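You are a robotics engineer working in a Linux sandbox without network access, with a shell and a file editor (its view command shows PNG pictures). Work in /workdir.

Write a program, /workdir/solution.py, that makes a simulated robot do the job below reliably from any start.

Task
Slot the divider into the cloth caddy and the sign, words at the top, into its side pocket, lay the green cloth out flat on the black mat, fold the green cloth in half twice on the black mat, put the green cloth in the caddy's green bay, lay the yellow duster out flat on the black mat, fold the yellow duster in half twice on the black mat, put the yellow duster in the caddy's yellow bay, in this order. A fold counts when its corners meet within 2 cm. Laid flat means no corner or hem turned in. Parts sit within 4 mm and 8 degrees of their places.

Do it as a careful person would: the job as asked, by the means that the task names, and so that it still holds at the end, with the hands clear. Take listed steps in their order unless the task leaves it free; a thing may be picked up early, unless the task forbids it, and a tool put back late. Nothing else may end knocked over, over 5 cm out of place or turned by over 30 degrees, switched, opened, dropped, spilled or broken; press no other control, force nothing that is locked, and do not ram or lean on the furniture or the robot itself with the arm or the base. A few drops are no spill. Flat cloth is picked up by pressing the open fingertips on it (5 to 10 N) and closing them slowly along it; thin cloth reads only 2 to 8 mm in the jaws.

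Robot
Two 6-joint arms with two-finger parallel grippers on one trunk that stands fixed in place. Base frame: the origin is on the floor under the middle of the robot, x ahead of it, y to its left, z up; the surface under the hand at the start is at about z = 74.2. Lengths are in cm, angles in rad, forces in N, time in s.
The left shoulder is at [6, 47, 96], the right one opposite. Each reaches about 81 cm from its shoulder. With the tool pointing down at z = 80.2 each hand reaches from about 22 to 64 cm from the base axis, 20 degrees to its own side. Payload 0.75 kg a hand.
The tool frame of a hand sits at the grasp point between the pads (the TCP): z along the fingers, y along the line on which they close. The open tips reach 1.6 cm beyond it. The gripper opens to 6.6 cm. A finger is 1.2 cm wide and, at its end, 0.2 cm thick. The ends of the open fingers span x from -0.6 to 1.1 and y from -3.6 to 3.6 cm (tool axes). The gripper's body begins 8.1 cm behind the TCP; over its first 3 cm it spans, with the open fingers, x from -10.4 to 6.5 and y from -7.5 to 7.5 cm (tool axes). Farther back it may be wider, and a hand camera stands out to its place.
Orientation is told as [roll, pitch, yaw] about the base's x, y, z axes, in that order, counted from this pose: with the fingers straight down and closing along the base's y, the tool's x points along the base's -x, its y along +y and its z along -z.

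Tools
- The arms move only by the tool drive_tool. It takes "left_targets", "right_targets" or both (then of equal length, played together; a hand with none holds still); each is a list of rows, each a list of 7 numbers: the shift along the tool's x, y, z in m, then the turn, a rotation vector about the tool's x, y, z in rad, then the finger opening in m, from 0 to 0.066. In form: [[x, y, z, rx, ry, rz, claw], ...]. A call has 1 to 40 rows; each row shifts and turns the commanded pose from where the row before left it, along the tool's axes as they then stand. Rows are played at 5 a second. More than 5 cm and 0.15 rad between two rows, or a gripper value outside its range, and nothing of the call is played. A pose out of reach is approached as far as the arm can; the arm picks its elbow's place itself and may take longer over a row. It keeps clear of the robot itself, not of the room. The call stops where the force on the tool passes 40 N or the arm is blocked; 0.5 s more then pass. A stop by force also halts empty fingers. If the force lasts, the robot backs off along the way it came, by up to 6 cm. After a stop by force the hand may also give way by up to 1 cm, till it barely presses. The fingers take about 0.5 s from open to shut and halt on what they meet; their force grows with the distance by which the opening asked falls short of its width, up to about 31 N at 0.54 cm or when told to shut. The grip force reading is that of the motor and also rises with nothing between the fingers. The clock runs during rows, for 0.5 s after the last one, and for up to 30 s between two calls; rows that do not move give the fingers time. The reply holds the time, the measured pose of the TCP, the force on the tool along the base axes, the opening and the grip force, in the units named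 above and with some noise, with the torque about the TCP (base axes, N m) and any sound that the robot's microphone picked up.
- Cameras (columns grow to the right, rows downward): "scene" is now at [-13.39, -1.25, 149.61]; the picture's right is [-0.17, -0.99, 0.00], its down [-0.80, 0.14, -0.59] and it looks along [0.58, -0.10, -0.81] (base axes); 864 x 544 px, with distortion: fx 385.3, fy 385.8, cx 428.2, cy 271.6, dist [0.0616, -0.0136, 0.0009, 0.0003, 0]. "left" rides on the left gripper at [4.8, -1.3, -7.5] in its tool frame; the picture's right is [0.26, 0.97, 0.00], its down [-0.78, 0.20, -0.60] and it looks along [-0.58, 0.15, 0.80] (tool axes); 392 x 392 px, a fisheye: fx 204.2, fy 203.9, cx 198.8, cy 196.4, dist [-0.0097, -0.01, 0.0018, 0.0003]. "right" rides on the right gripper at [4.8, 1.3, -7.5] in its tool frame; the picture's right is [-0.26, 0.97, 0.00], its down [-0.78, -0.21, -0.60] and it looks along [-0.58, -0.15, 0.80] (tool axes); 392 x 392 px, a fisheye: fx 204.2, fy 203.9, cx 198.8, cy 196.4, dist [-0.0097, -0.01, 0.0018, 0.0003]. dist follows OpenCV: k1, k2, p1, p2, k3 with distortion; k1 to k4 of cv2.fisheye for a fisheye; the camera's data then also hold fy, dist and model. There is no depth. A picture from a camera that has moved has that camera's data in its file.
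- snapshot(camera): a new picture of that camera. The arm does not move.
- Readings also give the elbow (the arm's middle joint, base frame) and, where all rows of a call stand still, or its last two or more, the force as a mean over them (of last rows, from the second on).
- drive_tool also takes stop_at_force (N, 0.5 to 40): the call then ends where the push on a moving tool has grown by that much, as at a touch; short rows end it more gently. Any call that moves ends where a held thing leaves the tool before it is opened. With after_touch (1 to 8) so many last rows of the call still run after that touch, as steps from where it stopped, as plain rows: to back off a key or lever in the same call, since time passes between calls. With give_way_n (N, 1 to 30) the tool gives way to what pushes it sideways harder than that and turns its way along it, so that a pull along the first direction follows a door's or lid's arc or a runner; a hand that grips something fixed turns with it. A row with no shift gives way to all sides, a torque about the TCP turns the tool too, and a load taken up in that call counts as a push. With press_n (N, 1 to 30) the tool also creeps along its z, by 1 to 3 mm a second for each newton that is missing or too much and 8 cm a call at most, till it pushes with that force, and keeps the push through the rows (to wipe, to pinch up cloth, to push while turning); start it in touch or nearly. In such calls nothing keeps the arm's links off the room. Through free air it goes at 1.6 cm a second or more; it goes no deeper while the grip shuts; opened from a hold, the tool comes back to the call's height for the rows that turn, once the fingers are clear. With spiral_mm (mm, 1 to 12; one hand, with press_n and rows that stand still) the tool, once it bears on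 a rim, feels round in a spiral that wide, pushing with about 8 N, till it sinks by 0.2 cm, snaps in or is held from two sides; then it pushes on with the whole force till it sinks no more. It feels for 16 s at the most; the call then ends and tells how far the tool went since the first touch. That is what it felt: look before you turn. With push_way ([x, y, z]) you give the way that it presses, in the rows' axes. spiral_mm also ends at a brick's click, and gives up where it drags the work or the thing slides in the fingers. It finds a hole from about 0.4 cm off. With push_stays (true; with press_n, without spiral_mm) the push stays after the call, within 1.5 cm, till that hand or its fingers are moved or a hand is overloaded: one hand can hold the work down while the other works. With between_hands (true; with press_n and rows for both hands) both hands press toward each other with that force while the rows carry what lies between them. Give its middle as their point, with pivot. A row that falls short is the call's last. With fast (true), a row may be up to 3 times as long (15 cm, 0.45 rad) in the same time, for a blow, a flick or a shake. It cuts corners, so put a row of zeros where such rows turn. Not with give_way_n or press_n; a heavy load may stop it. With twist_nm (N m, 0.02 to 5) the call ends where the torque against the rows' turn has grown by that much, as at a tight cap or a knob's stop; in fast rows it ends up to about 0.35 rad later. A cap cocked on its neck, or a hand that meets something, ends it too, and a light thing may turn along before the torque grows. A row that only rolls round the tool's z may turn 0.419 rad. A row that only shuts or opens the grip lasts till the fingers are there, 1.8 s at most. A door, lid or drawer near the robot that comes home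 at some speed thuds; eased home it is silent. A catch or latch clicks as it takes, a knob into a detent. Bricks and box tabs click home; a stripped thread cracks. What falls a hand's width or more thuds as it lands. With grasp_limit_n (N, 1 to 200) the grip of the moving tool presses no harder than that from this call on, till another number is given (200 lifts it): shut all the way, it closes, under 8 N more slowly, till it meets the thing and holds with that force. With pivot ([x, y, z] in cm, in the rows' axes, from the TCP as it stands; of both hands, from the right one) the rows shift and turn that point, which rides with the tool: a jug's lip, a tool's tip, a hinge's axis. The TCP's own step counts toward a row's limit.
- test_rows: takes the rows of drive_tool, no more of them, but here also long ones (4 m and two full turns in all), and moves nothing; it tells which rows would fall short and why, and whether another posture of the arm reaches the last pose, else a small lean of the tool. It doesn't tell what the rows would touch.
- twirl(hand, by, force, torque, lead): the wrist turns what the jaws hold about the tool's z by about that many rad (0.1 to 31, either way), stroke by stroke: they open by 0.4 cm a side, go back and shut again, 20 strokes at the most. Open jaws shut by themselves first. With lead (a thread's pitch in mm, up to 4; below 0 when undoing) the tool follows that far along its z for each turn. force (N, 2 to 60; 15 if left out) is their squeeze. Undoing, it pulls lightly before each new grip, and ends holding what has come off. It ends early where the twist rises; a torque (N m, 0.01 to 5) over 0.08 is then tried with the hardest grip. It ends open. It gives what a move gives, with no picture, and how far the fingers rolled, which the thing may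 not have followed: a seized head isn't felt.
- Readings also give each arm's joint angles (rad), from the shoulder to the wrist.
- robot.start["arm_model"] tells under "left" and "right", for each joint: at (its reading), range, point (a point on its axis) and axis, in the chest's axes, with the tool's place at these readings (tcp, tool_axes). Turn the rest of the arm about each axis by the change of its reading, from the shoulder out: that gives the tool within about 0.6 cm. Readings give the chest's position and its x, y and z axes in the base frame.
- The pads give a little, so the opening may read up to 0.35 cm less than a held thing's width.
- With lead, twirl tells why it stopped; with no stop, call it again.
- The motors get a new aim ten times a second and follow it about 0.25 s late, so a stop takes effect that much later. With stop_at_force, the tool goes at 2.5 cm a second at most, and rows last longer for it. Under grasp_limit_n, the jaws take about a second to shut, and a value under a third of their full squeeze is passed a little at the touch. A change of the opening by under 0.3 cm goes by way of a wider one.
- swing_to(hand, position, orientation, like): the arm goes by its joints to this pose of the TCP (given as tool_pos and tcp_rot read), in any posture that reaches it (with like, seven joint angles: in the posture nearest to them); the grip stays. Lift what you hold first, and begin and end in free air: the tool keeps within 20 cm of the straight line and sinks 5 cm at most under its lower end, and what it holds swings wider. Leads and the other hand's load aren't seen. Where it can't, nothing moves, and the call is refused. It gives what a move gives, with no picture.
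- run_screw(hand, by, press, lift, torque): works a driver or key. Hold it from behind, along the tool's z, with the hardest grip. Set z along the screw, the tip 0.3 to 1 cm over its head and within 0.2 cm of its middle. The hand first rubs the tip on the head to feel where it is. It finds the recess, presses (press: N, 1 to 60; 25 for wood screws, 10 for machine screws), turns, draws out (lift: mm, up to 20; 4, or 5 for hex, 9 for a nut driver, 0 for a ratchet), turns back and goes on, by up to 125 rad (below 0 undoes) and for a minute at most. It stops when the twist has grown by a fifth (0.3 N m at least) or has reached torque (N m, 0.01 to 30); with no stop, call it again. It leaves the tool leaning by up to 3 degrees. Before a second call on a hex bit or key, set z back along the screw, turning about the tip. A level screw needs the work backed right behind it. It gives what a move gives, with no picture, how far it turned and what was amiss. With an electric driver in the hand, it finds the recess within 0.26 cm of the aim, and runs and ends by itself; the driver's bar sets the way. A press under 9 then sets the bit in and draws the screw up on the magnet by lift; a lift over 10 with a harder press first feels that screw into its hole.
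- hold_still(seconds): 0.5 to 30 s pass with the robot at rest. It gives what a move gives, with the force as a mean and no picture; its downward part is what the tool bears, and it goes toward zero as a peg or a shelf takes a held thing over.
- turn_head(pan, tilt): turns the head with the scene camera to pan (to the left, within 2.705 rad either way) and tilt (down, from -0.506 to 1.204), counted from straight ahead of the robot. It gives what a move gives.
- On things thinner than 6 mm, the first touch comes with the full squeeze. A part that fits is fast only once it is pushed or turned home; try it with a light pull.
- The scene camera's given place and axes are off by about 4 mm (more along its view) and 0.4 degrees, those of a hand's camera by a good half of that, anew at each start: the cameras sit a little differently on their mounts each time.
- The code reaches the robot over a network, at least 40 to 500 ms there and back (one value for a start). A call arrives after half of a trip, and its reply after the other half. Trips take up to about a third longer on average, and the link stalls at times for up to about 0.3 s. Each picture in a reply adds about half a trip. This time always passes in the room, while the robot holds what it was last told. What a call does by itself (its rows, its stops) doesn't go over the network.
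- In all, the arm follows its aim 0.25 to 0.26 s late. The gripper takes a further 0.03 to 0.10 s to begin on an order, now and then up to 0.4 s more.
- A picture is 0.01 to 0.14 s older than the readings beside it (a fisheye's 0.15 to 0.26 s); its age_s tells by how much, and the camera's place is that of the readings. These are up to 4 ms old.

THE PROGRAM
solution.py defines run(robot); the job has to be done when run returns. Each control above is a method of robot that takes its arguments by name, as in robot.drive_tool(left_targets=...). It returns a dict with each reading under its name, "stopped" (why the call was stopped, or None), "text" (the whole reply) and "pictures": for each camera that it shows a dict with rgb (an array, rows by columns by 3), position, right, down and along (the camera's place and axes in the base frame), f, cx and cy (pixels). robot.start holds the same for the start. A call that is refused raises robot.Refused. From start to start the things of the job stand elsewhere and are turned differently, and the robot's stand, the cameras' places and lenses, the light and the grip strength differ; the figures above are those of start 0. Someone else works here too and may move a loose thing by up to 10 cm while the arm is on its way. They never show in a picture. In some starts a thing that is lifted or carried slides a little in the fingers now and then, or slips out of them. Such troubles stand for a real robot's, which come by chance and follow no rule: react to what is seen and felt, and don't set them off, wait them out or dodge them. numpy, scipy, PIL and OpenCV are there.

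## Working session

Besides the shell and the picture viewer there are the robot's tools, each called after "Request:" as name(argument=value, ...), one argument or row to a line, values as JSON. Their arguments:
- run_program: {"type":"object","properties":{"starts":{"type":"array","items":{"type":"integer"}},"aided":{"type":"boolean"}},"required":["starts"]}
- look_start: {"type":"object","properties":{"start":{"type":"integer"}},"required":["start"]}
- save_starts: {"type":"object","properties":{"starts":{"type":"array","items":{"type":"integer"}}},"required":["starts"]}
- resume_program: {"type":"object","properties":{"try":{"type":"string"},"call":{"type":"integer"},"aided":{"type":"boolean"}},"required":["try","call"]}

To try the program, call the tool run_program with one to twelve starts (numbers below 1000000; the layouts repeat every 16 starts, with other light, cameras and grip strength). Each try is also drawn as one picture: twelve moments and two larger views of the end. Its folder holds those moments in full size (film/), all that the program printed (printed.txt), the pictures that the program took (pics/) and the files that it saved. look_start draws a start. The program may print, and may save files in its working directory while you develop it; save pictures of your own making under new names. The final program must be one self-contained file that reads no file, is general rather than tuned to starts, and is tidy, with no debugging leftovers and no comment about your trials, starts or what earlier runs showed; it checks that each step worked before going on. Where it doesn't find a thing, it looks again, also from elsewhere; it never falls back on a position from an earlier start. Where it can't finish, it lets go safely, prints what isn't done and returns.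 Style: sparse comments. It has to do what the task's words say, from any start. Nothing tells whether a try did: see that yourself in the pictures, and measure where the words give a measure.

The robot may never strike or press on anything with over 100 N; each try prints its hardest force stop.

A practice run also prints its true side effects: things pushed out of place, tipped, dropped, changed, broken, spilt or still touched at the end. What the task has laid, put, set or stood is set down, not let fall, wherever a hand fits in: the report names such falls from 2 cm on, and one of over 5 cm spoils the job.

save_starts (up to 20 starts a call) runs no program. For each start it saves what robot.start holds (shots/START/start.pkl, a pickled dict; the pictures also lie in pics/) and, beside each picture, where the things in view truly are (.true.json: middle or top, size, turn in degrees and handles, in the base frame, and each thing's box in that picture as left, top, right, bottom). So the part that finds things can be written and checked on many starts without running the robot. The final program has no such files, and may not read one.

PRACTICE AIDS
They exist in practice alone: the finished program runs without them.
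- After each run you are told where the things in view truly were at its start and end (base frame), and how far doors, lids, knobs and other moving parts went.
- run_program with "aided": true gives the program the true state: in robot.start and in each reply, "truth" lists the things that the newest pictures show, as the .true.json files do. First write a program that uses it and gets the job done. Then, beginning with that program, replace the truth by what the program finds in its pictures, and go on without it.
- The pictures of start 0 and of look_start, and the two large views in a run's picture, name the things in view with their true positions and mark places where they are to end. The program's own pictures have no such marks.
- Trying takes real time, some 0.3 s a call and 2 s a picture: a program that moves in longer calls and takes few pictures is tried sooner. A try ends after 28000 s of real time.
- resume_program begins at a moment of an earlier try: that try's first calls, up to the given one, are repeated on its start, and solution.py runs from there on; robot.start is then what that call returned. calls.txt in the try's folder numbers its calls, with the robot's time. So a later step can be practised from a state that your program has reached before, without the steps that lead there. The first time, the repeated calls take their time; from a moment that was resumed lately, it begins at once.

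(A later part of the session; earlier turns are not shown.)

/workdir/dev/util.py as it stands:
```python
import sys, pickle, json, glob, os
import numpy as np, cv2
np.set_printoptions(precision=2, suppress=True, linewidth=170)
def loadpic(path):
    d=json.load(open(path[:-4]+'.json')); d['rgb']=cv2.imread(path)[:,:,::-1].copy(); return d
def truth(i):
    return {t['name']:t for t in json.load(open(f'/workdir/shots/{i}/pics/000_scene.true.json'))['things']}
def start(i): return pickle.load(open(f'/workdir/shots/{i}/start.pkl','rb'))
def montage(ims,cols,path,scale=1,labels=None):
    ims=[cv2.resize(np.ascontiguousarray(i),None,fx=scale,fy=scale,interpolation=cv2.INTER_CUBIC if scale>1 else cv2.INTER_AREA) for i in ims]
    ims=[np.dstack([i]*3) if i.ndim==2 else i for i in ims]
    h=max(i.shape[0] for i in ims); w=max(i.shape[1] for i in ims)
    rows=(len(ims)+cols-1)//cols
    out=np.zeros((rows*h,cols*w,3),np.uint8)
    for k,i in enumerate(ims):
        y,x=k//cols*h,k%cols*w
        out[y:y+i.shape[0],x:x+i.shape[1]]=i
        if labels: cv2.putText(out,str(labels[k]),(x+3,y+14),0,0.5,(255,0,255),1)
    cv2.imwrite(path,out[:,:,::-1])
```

```bash
cd /workdir; cat dev/p_x.py; cat dev/resume.txt; cat dev/m.py; cat runs/017_start0/log.txt | cut -c1-400 | tail -60; ls runs/017_start0
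```

```text
@guarded
def run(robot):
    w=restore(); h=Hands(w); sp=Spreader(h,GREEN,28.0); sp.lay_flat()
009_start0 77
exec(open('/workdir/dev/util.py').read())
# usage: m.py run pattern [cols] [scale] [first] [last]
run,pat=sys.argv[1],sys.argv[2]
cols=int(sys.argv[3]) if len(sys.argv)>3 else 4; scale=float(sys.argv[4]) if len(sys.argv)>4 else 1
fs=sorted(sum([glob.glob(f'/workdir/runs/{r}/{p}') for r in run.split(',') for p in pat.split(',')],[]))
if len(sys.argv)>5: fs=fs[int(sys.argv[5]):int(sys.argv[6]) if len(sys.argv)>6 else None]
ims=[]
for f in fs:
    im=cv2.imread(f)[:,:,::-1]
    if im.shape[1]==864: im=im[20:412,200:592]
    ims.append(im)
montage(ims,cols,'/workdir/v/a.png',scale,[(f.split('/')[3][9:]+' ' if ',' in run or '*' in run else '')+os.path.basename(f)[:-4] for f in fs]); print(len(fs))
LOOK 79 t 105.7 wall 2 held [] area 0.25 (0.19, [[39.5, 33.0, 74.5], [32.6, 26.1, 74.3], [31.8, 15.7, 74.4], [36.8, 34.6, 78.0]])
     [((41.4, 14.8), 112, 0.27), ((43.1, 18.9), 143, 0.0), ((43.7, 35.5), 101, 0.56), ((39.6, 36.9), 118, 0.16), ((33.0, 32.9), 97, 0.28), ((32.9, 25.0), 145, 0.0), ((32.3, 16.1), 66, 0.11)]
   aim left [-2.4  -1.95] 0.098 1328
LOOK 83 t 112.2 wall 8 held [] area 0.25 (0.19, [[39.5, 33.0, 74.5], [32.6, 26.1, 74.3], [31.8, 15.7, 74.4], [36.8, 34.6, 78.0]])
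     [((31.5, 16.2), 65, 0.12), ((41.4, 14.9), 115, 0.21), ((43.2, 19.1), 148, 0.0), ((43.6, 35.5), 101, 0.6), ((39.6, 36.8), 119, 0.16), ((33.3, 31.7), 107, 0.05), ((32.8, 25.8), 147, 0.0)]
   aim left [-2.4  -1.95] 0.11 1320
LOOK 87 t 118.7 wall 14 held [] area 0.25 (0.19, [[39.5, 33.0, 74.5], [32.6, 26.1, 74.3], [31.8, 15.7, 74.4], [36.8, 34.6, 78.0]])
     [((31.5, 16.2), 66, 0.12), ((41.5, 14.8), 112, 0.29), ((43.2, 19.1), 149, 0.0), ((43.7, 35.3), 102, 0.56), ((39.8, 36.9), 116, 0.2), ((32.9, 32.8), 97, 0.36), ((32.9, 25.2), 142, 0.0)]
   aim left [-2.4 -1.8] 0.105 1329
LOOK 91 t 125.1 wall 20 held [] area 0.25 (0.19, [[39.5, 33.0, 74.5], [32.6, 26.1, 74.3], [31.8, 15.7, 74.4], [36.8, 34.6, 78.0]])
     [((31.5, 16.2), 67, 0.15), ((41.5, 14.8), 111, 0.28), ((43.1, 18.3), 142, 0.0), ((43.7, 35.4), 102, 0.53), ((39.6, 36.9), 118, 0.16), ((33.0, 32.7), 100, 0.1), ((32.8, 25.8), 147, 0.0)]
   aim left [-2.4 -2.1] 0.101 1339
LOOK 95 t 131.6 wall 25 held [] area 0.25 (0.19, [[39.5, 33.0, 74.5], [32.6, 26.1, 74.3], [31.8, 15.7, 74.4], [36.8, 34.6, 78.0]])
     [((31.5, 16.2), 66, 0.12), ((41.3, 14.9), 116, 0.2), ((43.1, 18.3), 139, 0.0), ((43.7, 35.5), 100, 0.61), ((39.6, 36.8), 119, 0.16), ((32.9, 32.8), 97, 0.36), ((32.8, 25.9), 152, 0.0)]
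   aim left [-2.4  -1.95] 0.101 1349
LOOK 99 t 138.1 wall 31 held [] area 0.25 (0.19, [[39.5, 33.0, 74.5], [32.6, 26.1, 74.3], [31.8, 15.7, 74.4], [36.8, 34.6, 78.0]])
     [((31.5, 16.2), 66, 0.12), ((41.4, 14.9), 115, 0.21), ((43.2, 19.1), 145, 0.0), ((43.7, 35.4), 101, 0.55), ((39.6, 36.8), 119, 0.15), ((33.0, 32.6), 99, 0.12), ((32.9, 25.2), 143, 0.0)]
   aim left [-2.1 -2.1] 0.096 1338
LOOK 103 t 144.6 wall 38 held [] area 0.25 (0.19, [[39.5, 33.0, 74.5], [32.6, 26.1, 74.3], [31.8, 15.7, 74.4], [36.8, 34.6, 78.0]])
     [((41.4, 14.8), 113, 0.26), ((43.2, 19.0), 147, 0.0), ((43.7, 35.4), 102, 0.6), ((39.7, 36.9), 117, 0.2), ((33.0, 32.6), 101, 0.1), ((32.8, 25.9), 149, 0.0), ((31.4, 16.3), 65, 0.14)]
   aim left [-2.4 -1.8] 0.099 1321
LOOK 107 t 151.0 wall 44 held [] area 0.25 (0.19, [[39.5, 33.0, 74.5], [32.6, 26.1, 74.3], [31.8, 15.7, 74.4], [36.8, 34.6, 78.0]])
     [((31.5, 16.2), 65, 0.11), ((41.5, 14.8), 112, 0.29), ((43.2, 19.1), 149, 0.0), ((43.7, 35.5), 100, 0.61), ((39.6, 36.8), 119, 0.16), ((33.3, 31.8), 104, 0.08), ((32.8, 25.8), 144, 0.0)]
   aim left [-2.4  -2.25] 0.099 1354
LOOK 111 t 157.5 wall 50 held [] area 0.25 (0.19, [[39.5, 33.0, 74.5], [32.6, 26.1, 74.3], [31.8, 15.7, 74.4], [36.8, 34.6, 78.0]])
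     [((31.5, 16.3), 66, 0.14), ((41.5, 14.9), 112, 0.28), ((43.2, 19.1), 147, 0.0), ((43.6, 35.4), 102, 0.62), ((39.8, 36.9), 116, 0.2), ((33.1, 32.5), 104, 0.08), ((32.8, 25.8), 146, 0.0)]
   aim left [-2.4 -1.8] 0.101 1354
LOOK 115 t 163.9 wall 56 held [] area 0.25 (0.19, [[39.5, 33.0, 74.5], [32.6, 26.1, 74.3], [31.8, 15.7, 74.4], [36.8, 34.6, 78.0]])
     [((31.6, 16.2), 67, 0.17), ((41.3, 14.9), 116, 0.2), ((43.1, 18.2), 139, 0.0), ((43.7, 35.4), 100, 0.61), ((39.6, 36.8), 119, 0.16), ((33.0, 32.9), 97, 0.3), ((32.8, 25.8), 147, 0.0)]
   aim left [-2.4  -1.95] 0.116 1346
LOOK 119 t 170.4 wall 61 held [] area 0.25 (0.19, [[39.5, 33.0, 74.5], [32.6, 26.1, 74.3], [31.8, 15.7, 74.4], [36.8, 34.6, 78.0]])
     [((31.5, 16.2), 67, 0.18), ((41.4, 14.8), 113, 0.26), ((43.2, 19.0), 146, 0.0), ((43.7, 35.4), 101, 0.6), ((39.6, 36.8), 118, 0.17), ((32.9, 33.1), 92, 0.4), ((32.9, 25.1), 143, 0.0)]
   aim left [-2.4 -1.8] 0.105 1344
LOOK 123 t 176.9 wall 67 held [] area 0.25 (0.19, [[39.5, 33.0, 74.5], [32.6, 26.1, 74.3], [31.8, 15.7, 74.4], [36.8, 34.6, 78.0]])
     [((31.5, 16.2), 66, 0.12), ((41.4, 14.8), 113, 0.27), ((43.1, 18.2), 141, 0.0), ((43.6, 35.4), 102, 0.62), ((39.7, 36.9), 113, 0.22), ((33.0, 32.9), 97, 0.35), ((32.8, 25.8), 145, 0.0)]
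   aim left [-2.4 -1.8] 0.105 1346
LOOK 127 t 183.3 wall 72 held [] area 0.25 (0.19, [[39.5, 33.0, 74.5], [32.6, 26.1, 74.3], [31.8, 15.7, 74.4], [36.8, 34.6, 78.0]])
     [((31.4, 16.2), 65, 0.11), ((41.5, 14.8), 111, 0.3), ((43.2, 19.1), 149, 0.0), ((43.7, 35.4), 101, 0.62), ((39.8, 36.9), 116, 0.2), ((33.3, 31.8), 106, 0.06), ((32.8, 25.8), 148, 0.0)]
   aim left [-2.4 -1.8] 0.099 1345
LOOK 131 t 189.7 wall 78 held [] area 0.25 (0.19, [[39.5, 33.0, 74.5], [32.6, 26.1, 74.3], [31.8, 15.7, 74.4], [36.8, 34.6, 78.0]])
     [((31.6, 16.2), 67, 0.16), ((41.4, 14.9), 115, 0.21), ((43.2, 19.1), 147, 0.0), ((43.7, 35.5), 100, 0.61), ((39.6, 36.8), 119, 0.16), ((32.9, 32.8), 96, 0.37), ((32.8, 25.3), 141, 0.0)]
   aim left [-0.15 -0.6 ] 0.046 1360
   pinched left 0.84 [-0.08 -0.11  0.95] [2.8 0.1 8.3] 201.1
Traceback (most recent call last):
  File "solution.py", line 1474, in run
    try: fn(ROBOT[0])
         ~~^^^^^^^^^^
  File "solution.py", line 1555, in run
    w=restore(); h=Hands(w); sp=Spreader(h,GREEN,28.0); sp.lay_flat()
                                                        ~~~~~~~~~~~^^
  File "solution.py", line 1451, in lay_flat
    raise Trouble("not flat")
<run_path>.Trouble: not flat

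calls.txt
ck103.pkl
ck107.pkl
ck111.pkl
ck115.pkl
ck119.pkl
ck123.pkl
ck127.pkl
ck131.pkl
ck79.pkl
ck83.pkl
ck87.pkl
ck91.pkl
ck95.pkl
ck99.pkl
d079_01_look.png
d081_02_aim.png
d083_03_look.png
d085_04_aim.png
d087_05_look.png
d089_06_aim.png
d091_07_look.png
d093_08_aim.png
d095_09_look.png
d097_10_aim.png
d099_11_look.png
d101_12_aim.png
d103_13_look.png
d105_14_aim.png
d107_15_look.png
d109_16_aim.png
d111_17_look.png
d113_18_aim.png
d115_19_look.png
d117_20_aim.png
d119_21_look.png
d121_22_aim.png
d123_23_look.png
d125_24_aim.png
d127_25_look.png
d129_26_aim.png
d131_27_look.png
d133_28_aim.png
d141_29_hang.png
film
film.png
log.txt
pics
printed.txt
solution.py
```

View /workdir/start0/pics/000_scene.png

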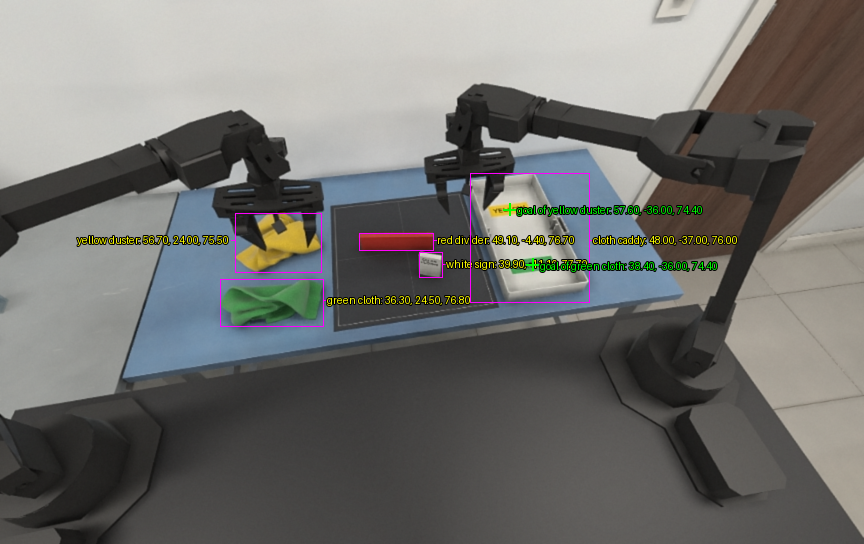

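View /workdir/v/a.png

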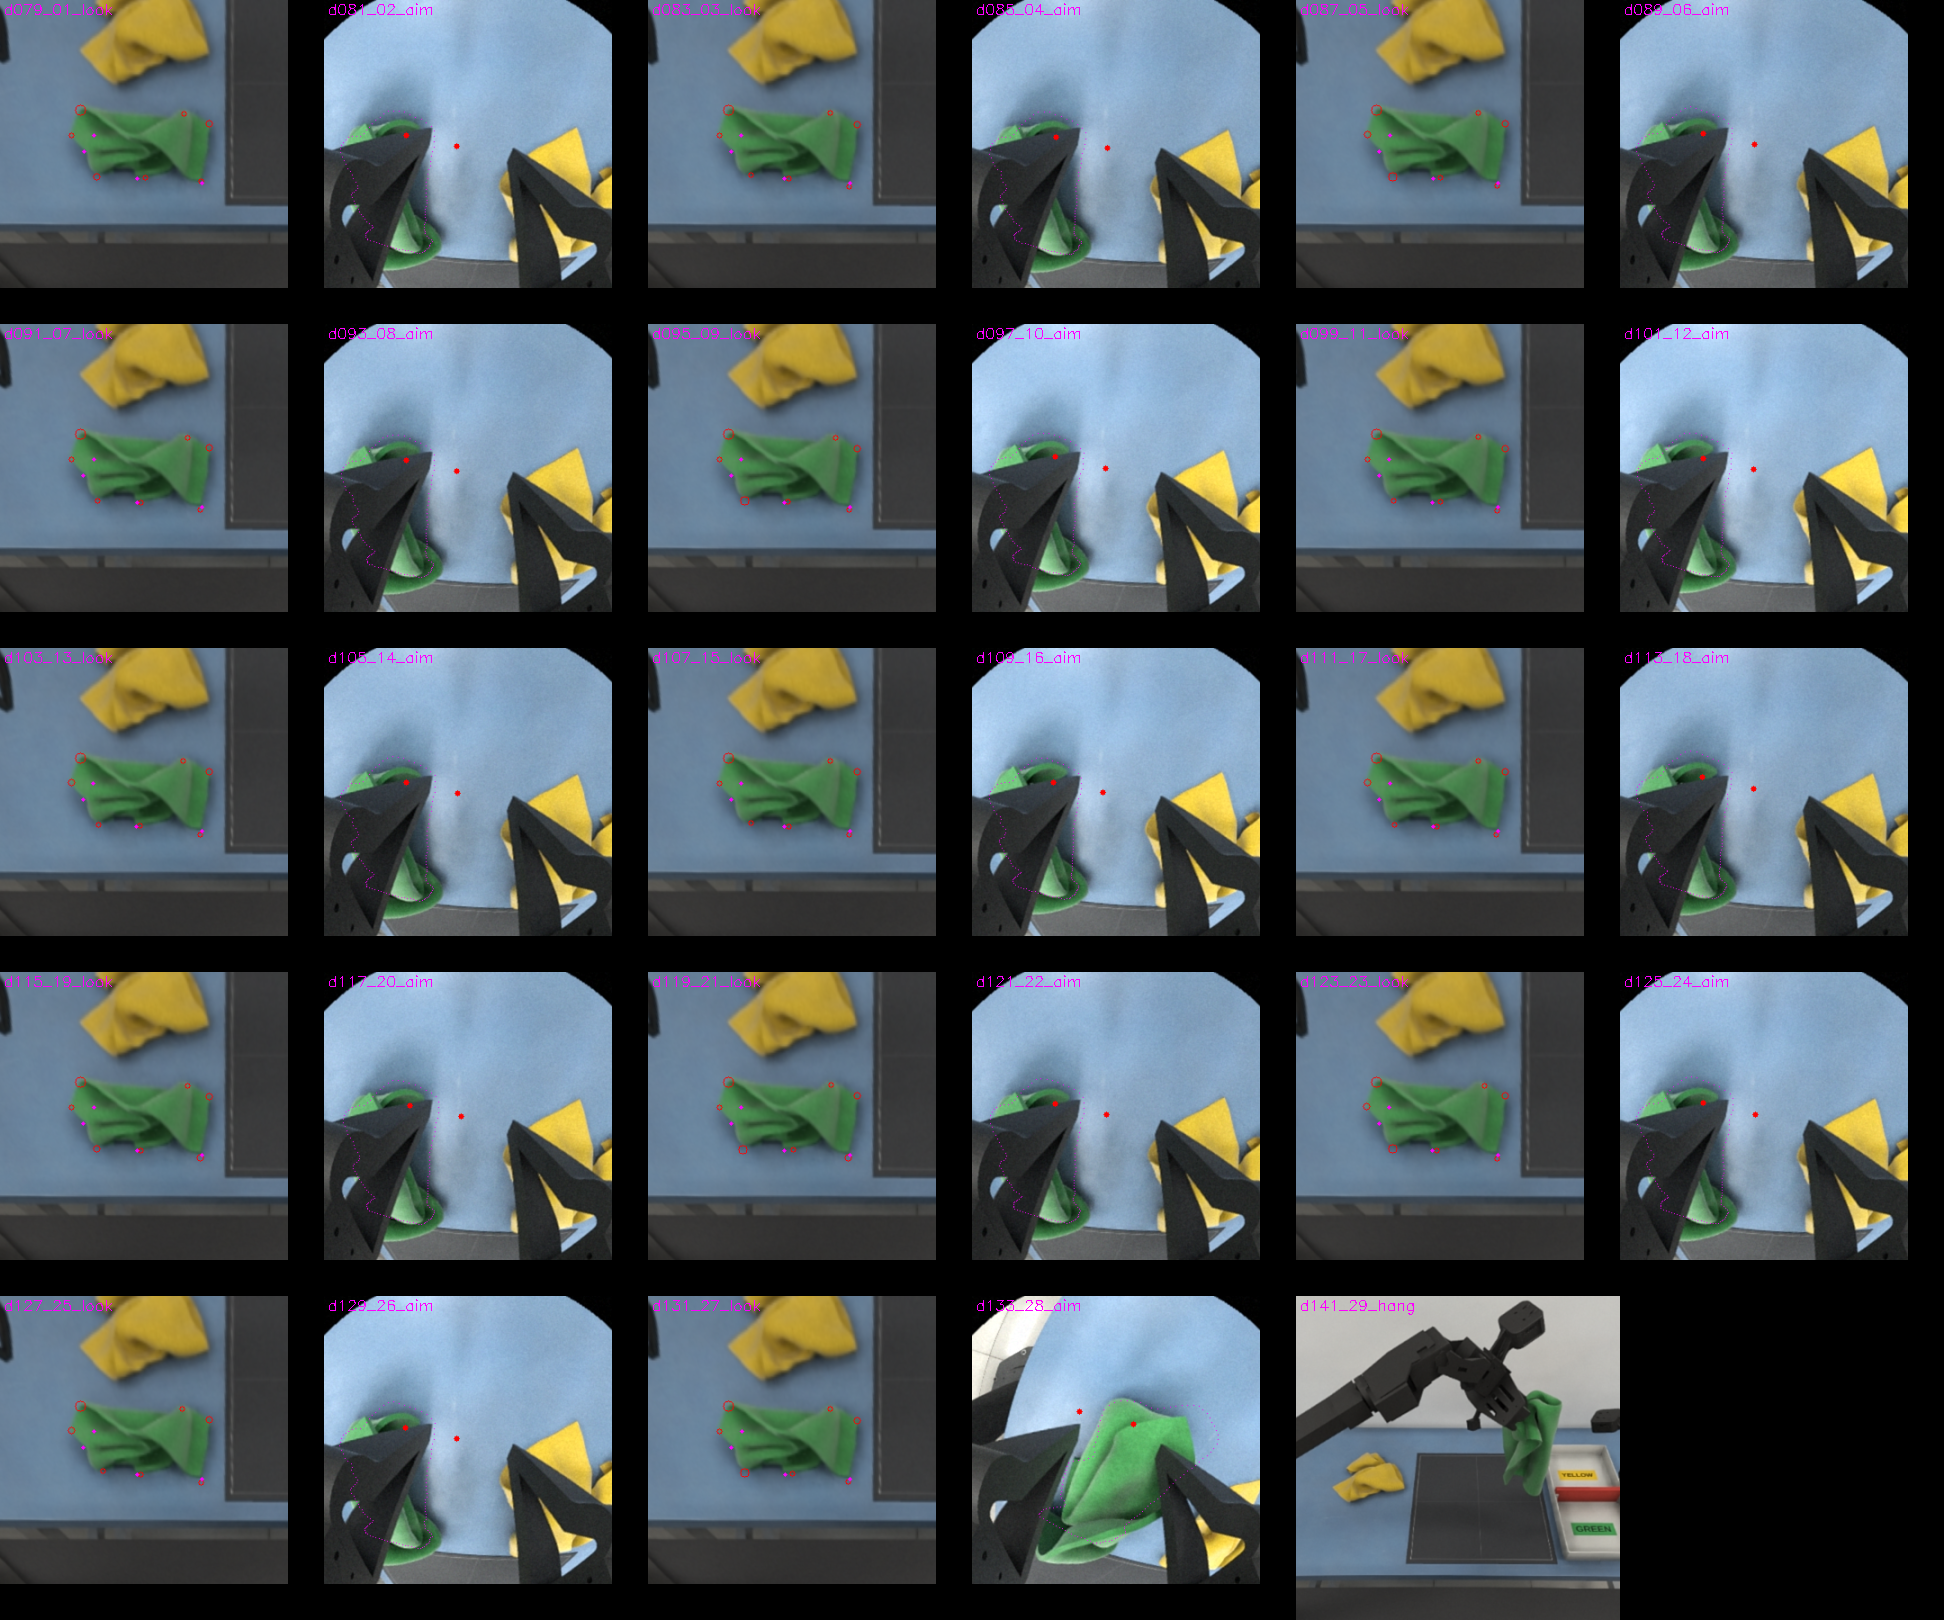

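```bash
cd /workdir; cat dev/util.py; python - <<'E'
import json
t=json.load(open('shots/0/pics/000_scene.true.json'))
for x in (t if isinstance(t,list) else t['things']):
    if 'cloth' in x['name'] or 'duster' in x['name']: print(json.dumps(x)[:1500])
E
cat dev/t10.py | head -40; cat runs/016_start0/printed.txt | tail -5
```

```text
import sys, pickle, json, glob, os
import numpy as np, cv2
np.set_printoptions(precision=2, suppress=True, linewidth=170)
def loadpic(path):
    d=json.load(open(path[:-4]+'.json')); d['rgb']=cv2.imread(path)[:,:,::-1].copy(); return d
def truth(i):
    return {t['name']:t for t in json.load(open(f'/workdir/shots/{i}/pics/000_scene.true.json'))['things']}
def start(i): return pickle.load(open(f'/workdir/shots/{i}/start.pkl','rb'))
def montage(ims,cols,path,scale=1,labels=None):
    ims=[cv2.resize(np.ascontiguousarray(i),None,fx=scale,fy=scale,interpolation=cv2.INTER_CUBIC if scale>1 else cv2.INTER_AREA) for i in ims]
    ims=[np.dstack([i]*3) if i.ndim==2 else i for i in ims]
    h=max(i.shape[0] for i in ims); w=max(i.shape[1] for i in ims)
    rows=(len(ims)+cols-1)//cols
    out=np.zeros((rows*h,cols*w,3),np.uint8)
    for k,i in enumerate(ims):
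        y,x=k//cols*h,k%cols*w
        out[y:y+i.shape[0],x:x+i.shape[1]]=i
        if labels: cv2.putText(out,str(labels[k]),(x+3,y+14),0,0.5,(255,0,255),1)
    cv2.imwrite(path,out[:,:,::-1])
{"name": "green cloth", "centre": [36.3, 24.5, 76.8], "corners": [[31.8, 15.7, 74.4], [40.7, 14.4, 74.3], [39.5, 33.0, 74.5], [33.6, 32.9, 74.7]], "top_z": 82.6, "own_corners": [[39.5, 33.0, 74.5], [32.6, 26.1, 74.3], [31.8, 15.7, 74.4], [36.8, 34.6, 78.0]], "lies_open": 0.19, "box": [220, 279, 323, 326]}
{"name": "yellow duster", "centre": [56.7, 24.0, 75.5], "corners": [[46.9, 28.6, 75.7], [52.0, 14.5, 74.8], [65.5, 27.3, 74.3], [52.8, 35.1, 74.2]], "top_z": 78.7, "own_corners": [[58.2, 31.0, 74.1], [60.7, 19.9, 74.1], [59.5, 19.0, 77.2], [52.8, 35.1, 74.2]], "lies_open": 0.31, "box": [235, 213, 321, 272]}
{"name": "cloth caddy", "centre": [48.0, -37.0, 76.0], "size": [20.6, 37.6, 4.0], "yaw": -90.0, "tilt": 0, "foot_top_z": [74.0, 78.0], "box": [470, 173, 589, 302]}
exec(open('/workdir/dev/util.py').read())
import time
for f in sorted(glob.glob('/workdir/src/[a-f]_*.py')): exec(open(f).read())
class Un(pickle.Unpickler):
    def persistent_load(self,p): return None if p=='R' else globals()[p[1:]]
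w,_,_=Un(open('/workdir/runs/009_start0/ck77.pkl','rb')).load()
def ov(path):
    v=View(loadpic(path)); v.balance=table_colour(v.rgb); v.classes=classify(v.rgb,v.balance)
    v.pos,v.axes=v.pos+w.head_error[:3],turn(w.head_error[3:])@v.axes; return v
ims=[]
for p,c in (('014_start0/pics/-1',YELLOW),('015_start0/pics/-1',YELLOW),('016_start0/pics/-1',YELLOW),('013_start0/pics/-1',YELLOW),('012_start0/pics/3',YELLOW),('010_start0/pics/1',YELLOW),('010_start0/pics/1',GREEN),('016_start0/pics/2',YELLOW)):
    d,k=p.rsplit('/',1); f=sorted(glob.glob(f'/workdir/runs/{d}/*_scene.png'))[int(k)]
    v=ov(f); t=time.time(); s=cloth_share(v,c)
    pl=w.plan; px=v.project(at(pl.xy,SURFACE+0.15)); m=sample(s,px)>0.5
    o=Outline(pl,blobs(m,100)[0]); print(f,time.time()-t,o.area,[(tuple(np.round(q.xy,1).tolist()),round(np.degrees(q.angle)),round(q.quality,2)) for q in o.corners])
    sub=Plan(o.centre-22,o.centre+22,0.11); im=sample(v.rgb,v.project(at(sub.xy,SURFACE))).copy()
    for q in sub.cell(o.points): im[int(q[0]+.5),int(q[1]+.5)]=(255,0,255)
    for q in o.corners: cv2.circle(im,tuple(int(x) for x in sub.cell(q.xy)[::-1]),int(3+6*q.quality),(255,0,0),1)
    ims.append(im[::-1,::-1])
montage(ims,4,'/workdir/v/a.png')
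```

```bash
cd /workdir; sed -n '/^@guarded/,$p' runs/016_start0/solution.py | tail -70; cat runs/016_start0/log.txt | cut -c1-260 | tail -40
```

```text
@guarded
def run(robot):
    w=restore(); rig=w.rig; l=rig.left; r=rig.right; S=SURFACE; H=np.pi/2
    c=mine(w,YELLOW); P(c)
    m=2.7; f=np.array([-1.,0])
    src={l:c[2,:2]+[0,-1.6],r:c[1,:2]+[0.6,1.0]}; dst={l:c[3,:2]+[0,-1.6],r:c[0,:2]+[0,1.6]}
    pinch2(w,{l:(src[l]+f*(m-2.25),-H,0.25),r:(src[r]+f*(m-2.25),H,0.25)},opening=4.5,force=5)
    paths={}
    for a,yaw in ((l,-H),(r,H)):
        s,d=src[a]+f*(m-2.25),dst[a]-f*m
        paths[a]=[cant_pose(at(s+(d-s)*t,S+z),yaw,f,-cant,lean=0.25*(1-t)) for t,z,cant in ((0.08,3,0),(0.3,7.5,0.1),(0.55,8.5,0.3),(0.8,6,0.45),(0.97,2.5,0.5),(1,1.0,0.5))]
        P([a.slack(p) for p in paths[a]])
    rig.move(paths,12); rig.settle(l,r); state(w,YELLOW,'held'); P(l.width,r.width); hand(w,l)
    rig.move({a:a.goal.shifted(at(f,0.3)*1.0,3.0) for a in (l,r)},grip_speed=4); hand(w,l)
    rig.move({a:[a.goal.shifted(at(f*3,0.5)),a.goal.shifted(at(f*5,6))] for a in (l,r)},8); hand(w,l)
    rig.park(); top(w,YELLOW)
    checkpoint(w,'fold1')
    c=mine(w,YELLOW); f=np.array([0,1.]); m=3.0
    s=(c[0,:2]+c[1,:2])/2+[6.5,0]+f*(m-2.5); d=(c[2,:2]+c[3,:2])/2+[6.5,0]-f*m
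    pinch2(w,{r:(s,0,0)},opening=5,force=5,show=True)
    path=[cant_pose(at(s+(d-s)*t,S+z),0,f,cant) for t,z,cant in ((0.08,3,0),(0.3,8,0.),(0.55,9.5,0.1),(0.8,7,0.3),(0.97,3,0.4),(1,1.3,0.4))]
    P([r.slack(p) for p in path])
    rig.move({r:path[:3]},12); state(w,YELLOW,'mid')
    rig.move({r:path[3:]},12); rig.settle(r); state(w,YELLOW,'held'); hand(w,r)
    rig.move({r:r.goal.shifted(at(f,0.5)*1.0,3.0)},grip_speed=4); hand(w,r)
    rig.move({r:[r.goal.shifted(at(f*2,0.5)),r.goal.shifted(at(f*1,5))]},8); hand(w,r)
    rig.park(); top(w,YELLOW)
    checkpoint(w,'fold2')
[[ 31.71 -13.05  74.4 ]
 [ 57.81 -12.15  74.4 ]
 [ 58.71  13.55  74.5 ]
 [ 33.01  14.55  74.5 ]]
UNREACH left -0.9948478338594788
UNREACH right -1.2446099437470934
pinched left [58.92 11.37 75.16] [58.26 11.95 74.2 ] [-10.71   6.46   5.21] 0.0 260.3
pinched right [ 58.18 -10.57  74.81] [ 57.96 -11.15  74.2 ] [-0.11 -0.49  7.12] 0.17 260.3
[1.08426064213353, 4.945207256289106, 5.928373587476317, 4.1606556195629345, 3.7125292411854454, 3.4402158620857937]
[0.9832301072781975, 4.893404224094138, 6.048304313028947, 4.459726439519011, 3.845167279187739, 3.615459198019774]
  S 181 held t 266.1 corners [[31.6, -14.0, 74.5], [33.5, -12.7, 75.9], [46.6, 10.1, 74.4], [32.7, 13.5, 74.7]] centre [40.1, -0.6, 74.8] open 0.52 top 76.5 wall 132.1
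0.0 0.17
  S 188 top t 273.9 corners [[31.6, -14.0, 74.6], [33.0, -12.7, 74.9], [46.6, 10.2, 74.4], [32.7, 13.5, 74.7]] centre [40.2, -0.6, 74.8] open 0.52 top 76.5 wall 145.6
CHECKPOINT 188 fold1 t 273.9
pinched right [ 39.52 -12.23  74.42] [ 38.91 -12.6   74.2 ] [-2.12 -1.04  7.49] 0.34 288.2
[5.73443022244564, 4.816725558867931, 1.6620585796655405, -0.001035177348938987, -2.073824598071359, -2.43854820840275]
  S 196 mid t 290.7 corners [[36.6, -3.4, 84.4], [38.1, -0.6, 87.3], [46.3, 9.4, 74.4], [32.1, 10.8, 74.8]] centre [41.9, 1.5, 77.7] open 0.31 top 87.3 wall 188.9
   ! 197 292.4 ['right hand out of reach, approached as far as the arm can: row 5 (row 5: joint 2 at its end (1 is at the shoulder); short by 0.9 cm and 0.017 rad)']
  S 198 held t 292.4 corners [[39.5, 3.2, 80.0], [40.3, 5.4, 83.2], [46.3, 9.9, 74.4], [32.0, 10.5, 74.8]] centre [42.8, 4.6, 76.6] open 0.27 top 83.3 wall 194.9
   ! 200 293.9 ['right hand out of reach, approached as far as the arm can: row 1 (row 1: joint 2 at its end (1 is at the shoulder); short by 3.5 cm and 0.017 rad)']
   ! 202 295.2 ['right hand out of reach, approached as far as the arm can: row 1 (row 1: joint 2 at its end (1 is at the shoulder); short by 4.3 cm and 0.017 rad)']
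   ! 204 296.1 ['right hand out of reach, approached as far as the arm can: row 1 (row 1: joint 2 at its end (1 is at the shoulder); short by 4.0 cm and 0.017 rad)']
  S 205 top t 296.1 corners [[39.9, 13.2, 75.5], [41.9, 12.7, 75.8], [46.3, 10.0, 74.4], [32.0, 10.5, 74.8]] centre [42.8, 5.1, 75.2] open 0.31 top 77.5 wall 202.9
CHECKPOINT 205 fold2 t 296.1
```

```bash
cd /workdir; ls runs/016_start0 | tr '\n' ' '; python dev/m.py 016_start0 'd*.png' 4 1
```

```text
calls.txt ck188.pkl ck205.pkl d181_01_held.png d182_02_h.png d184_03_h.png d186_04_h.png d188_05_top.png d192_06_p0.png d194_07_p1.png d196_08_mid.png d198_09_held.png d199_10_h.png d201_11_h.png d203_12_h.png d205_13_top.png film film.png log.txt pics printed.txt solution.py 13
```

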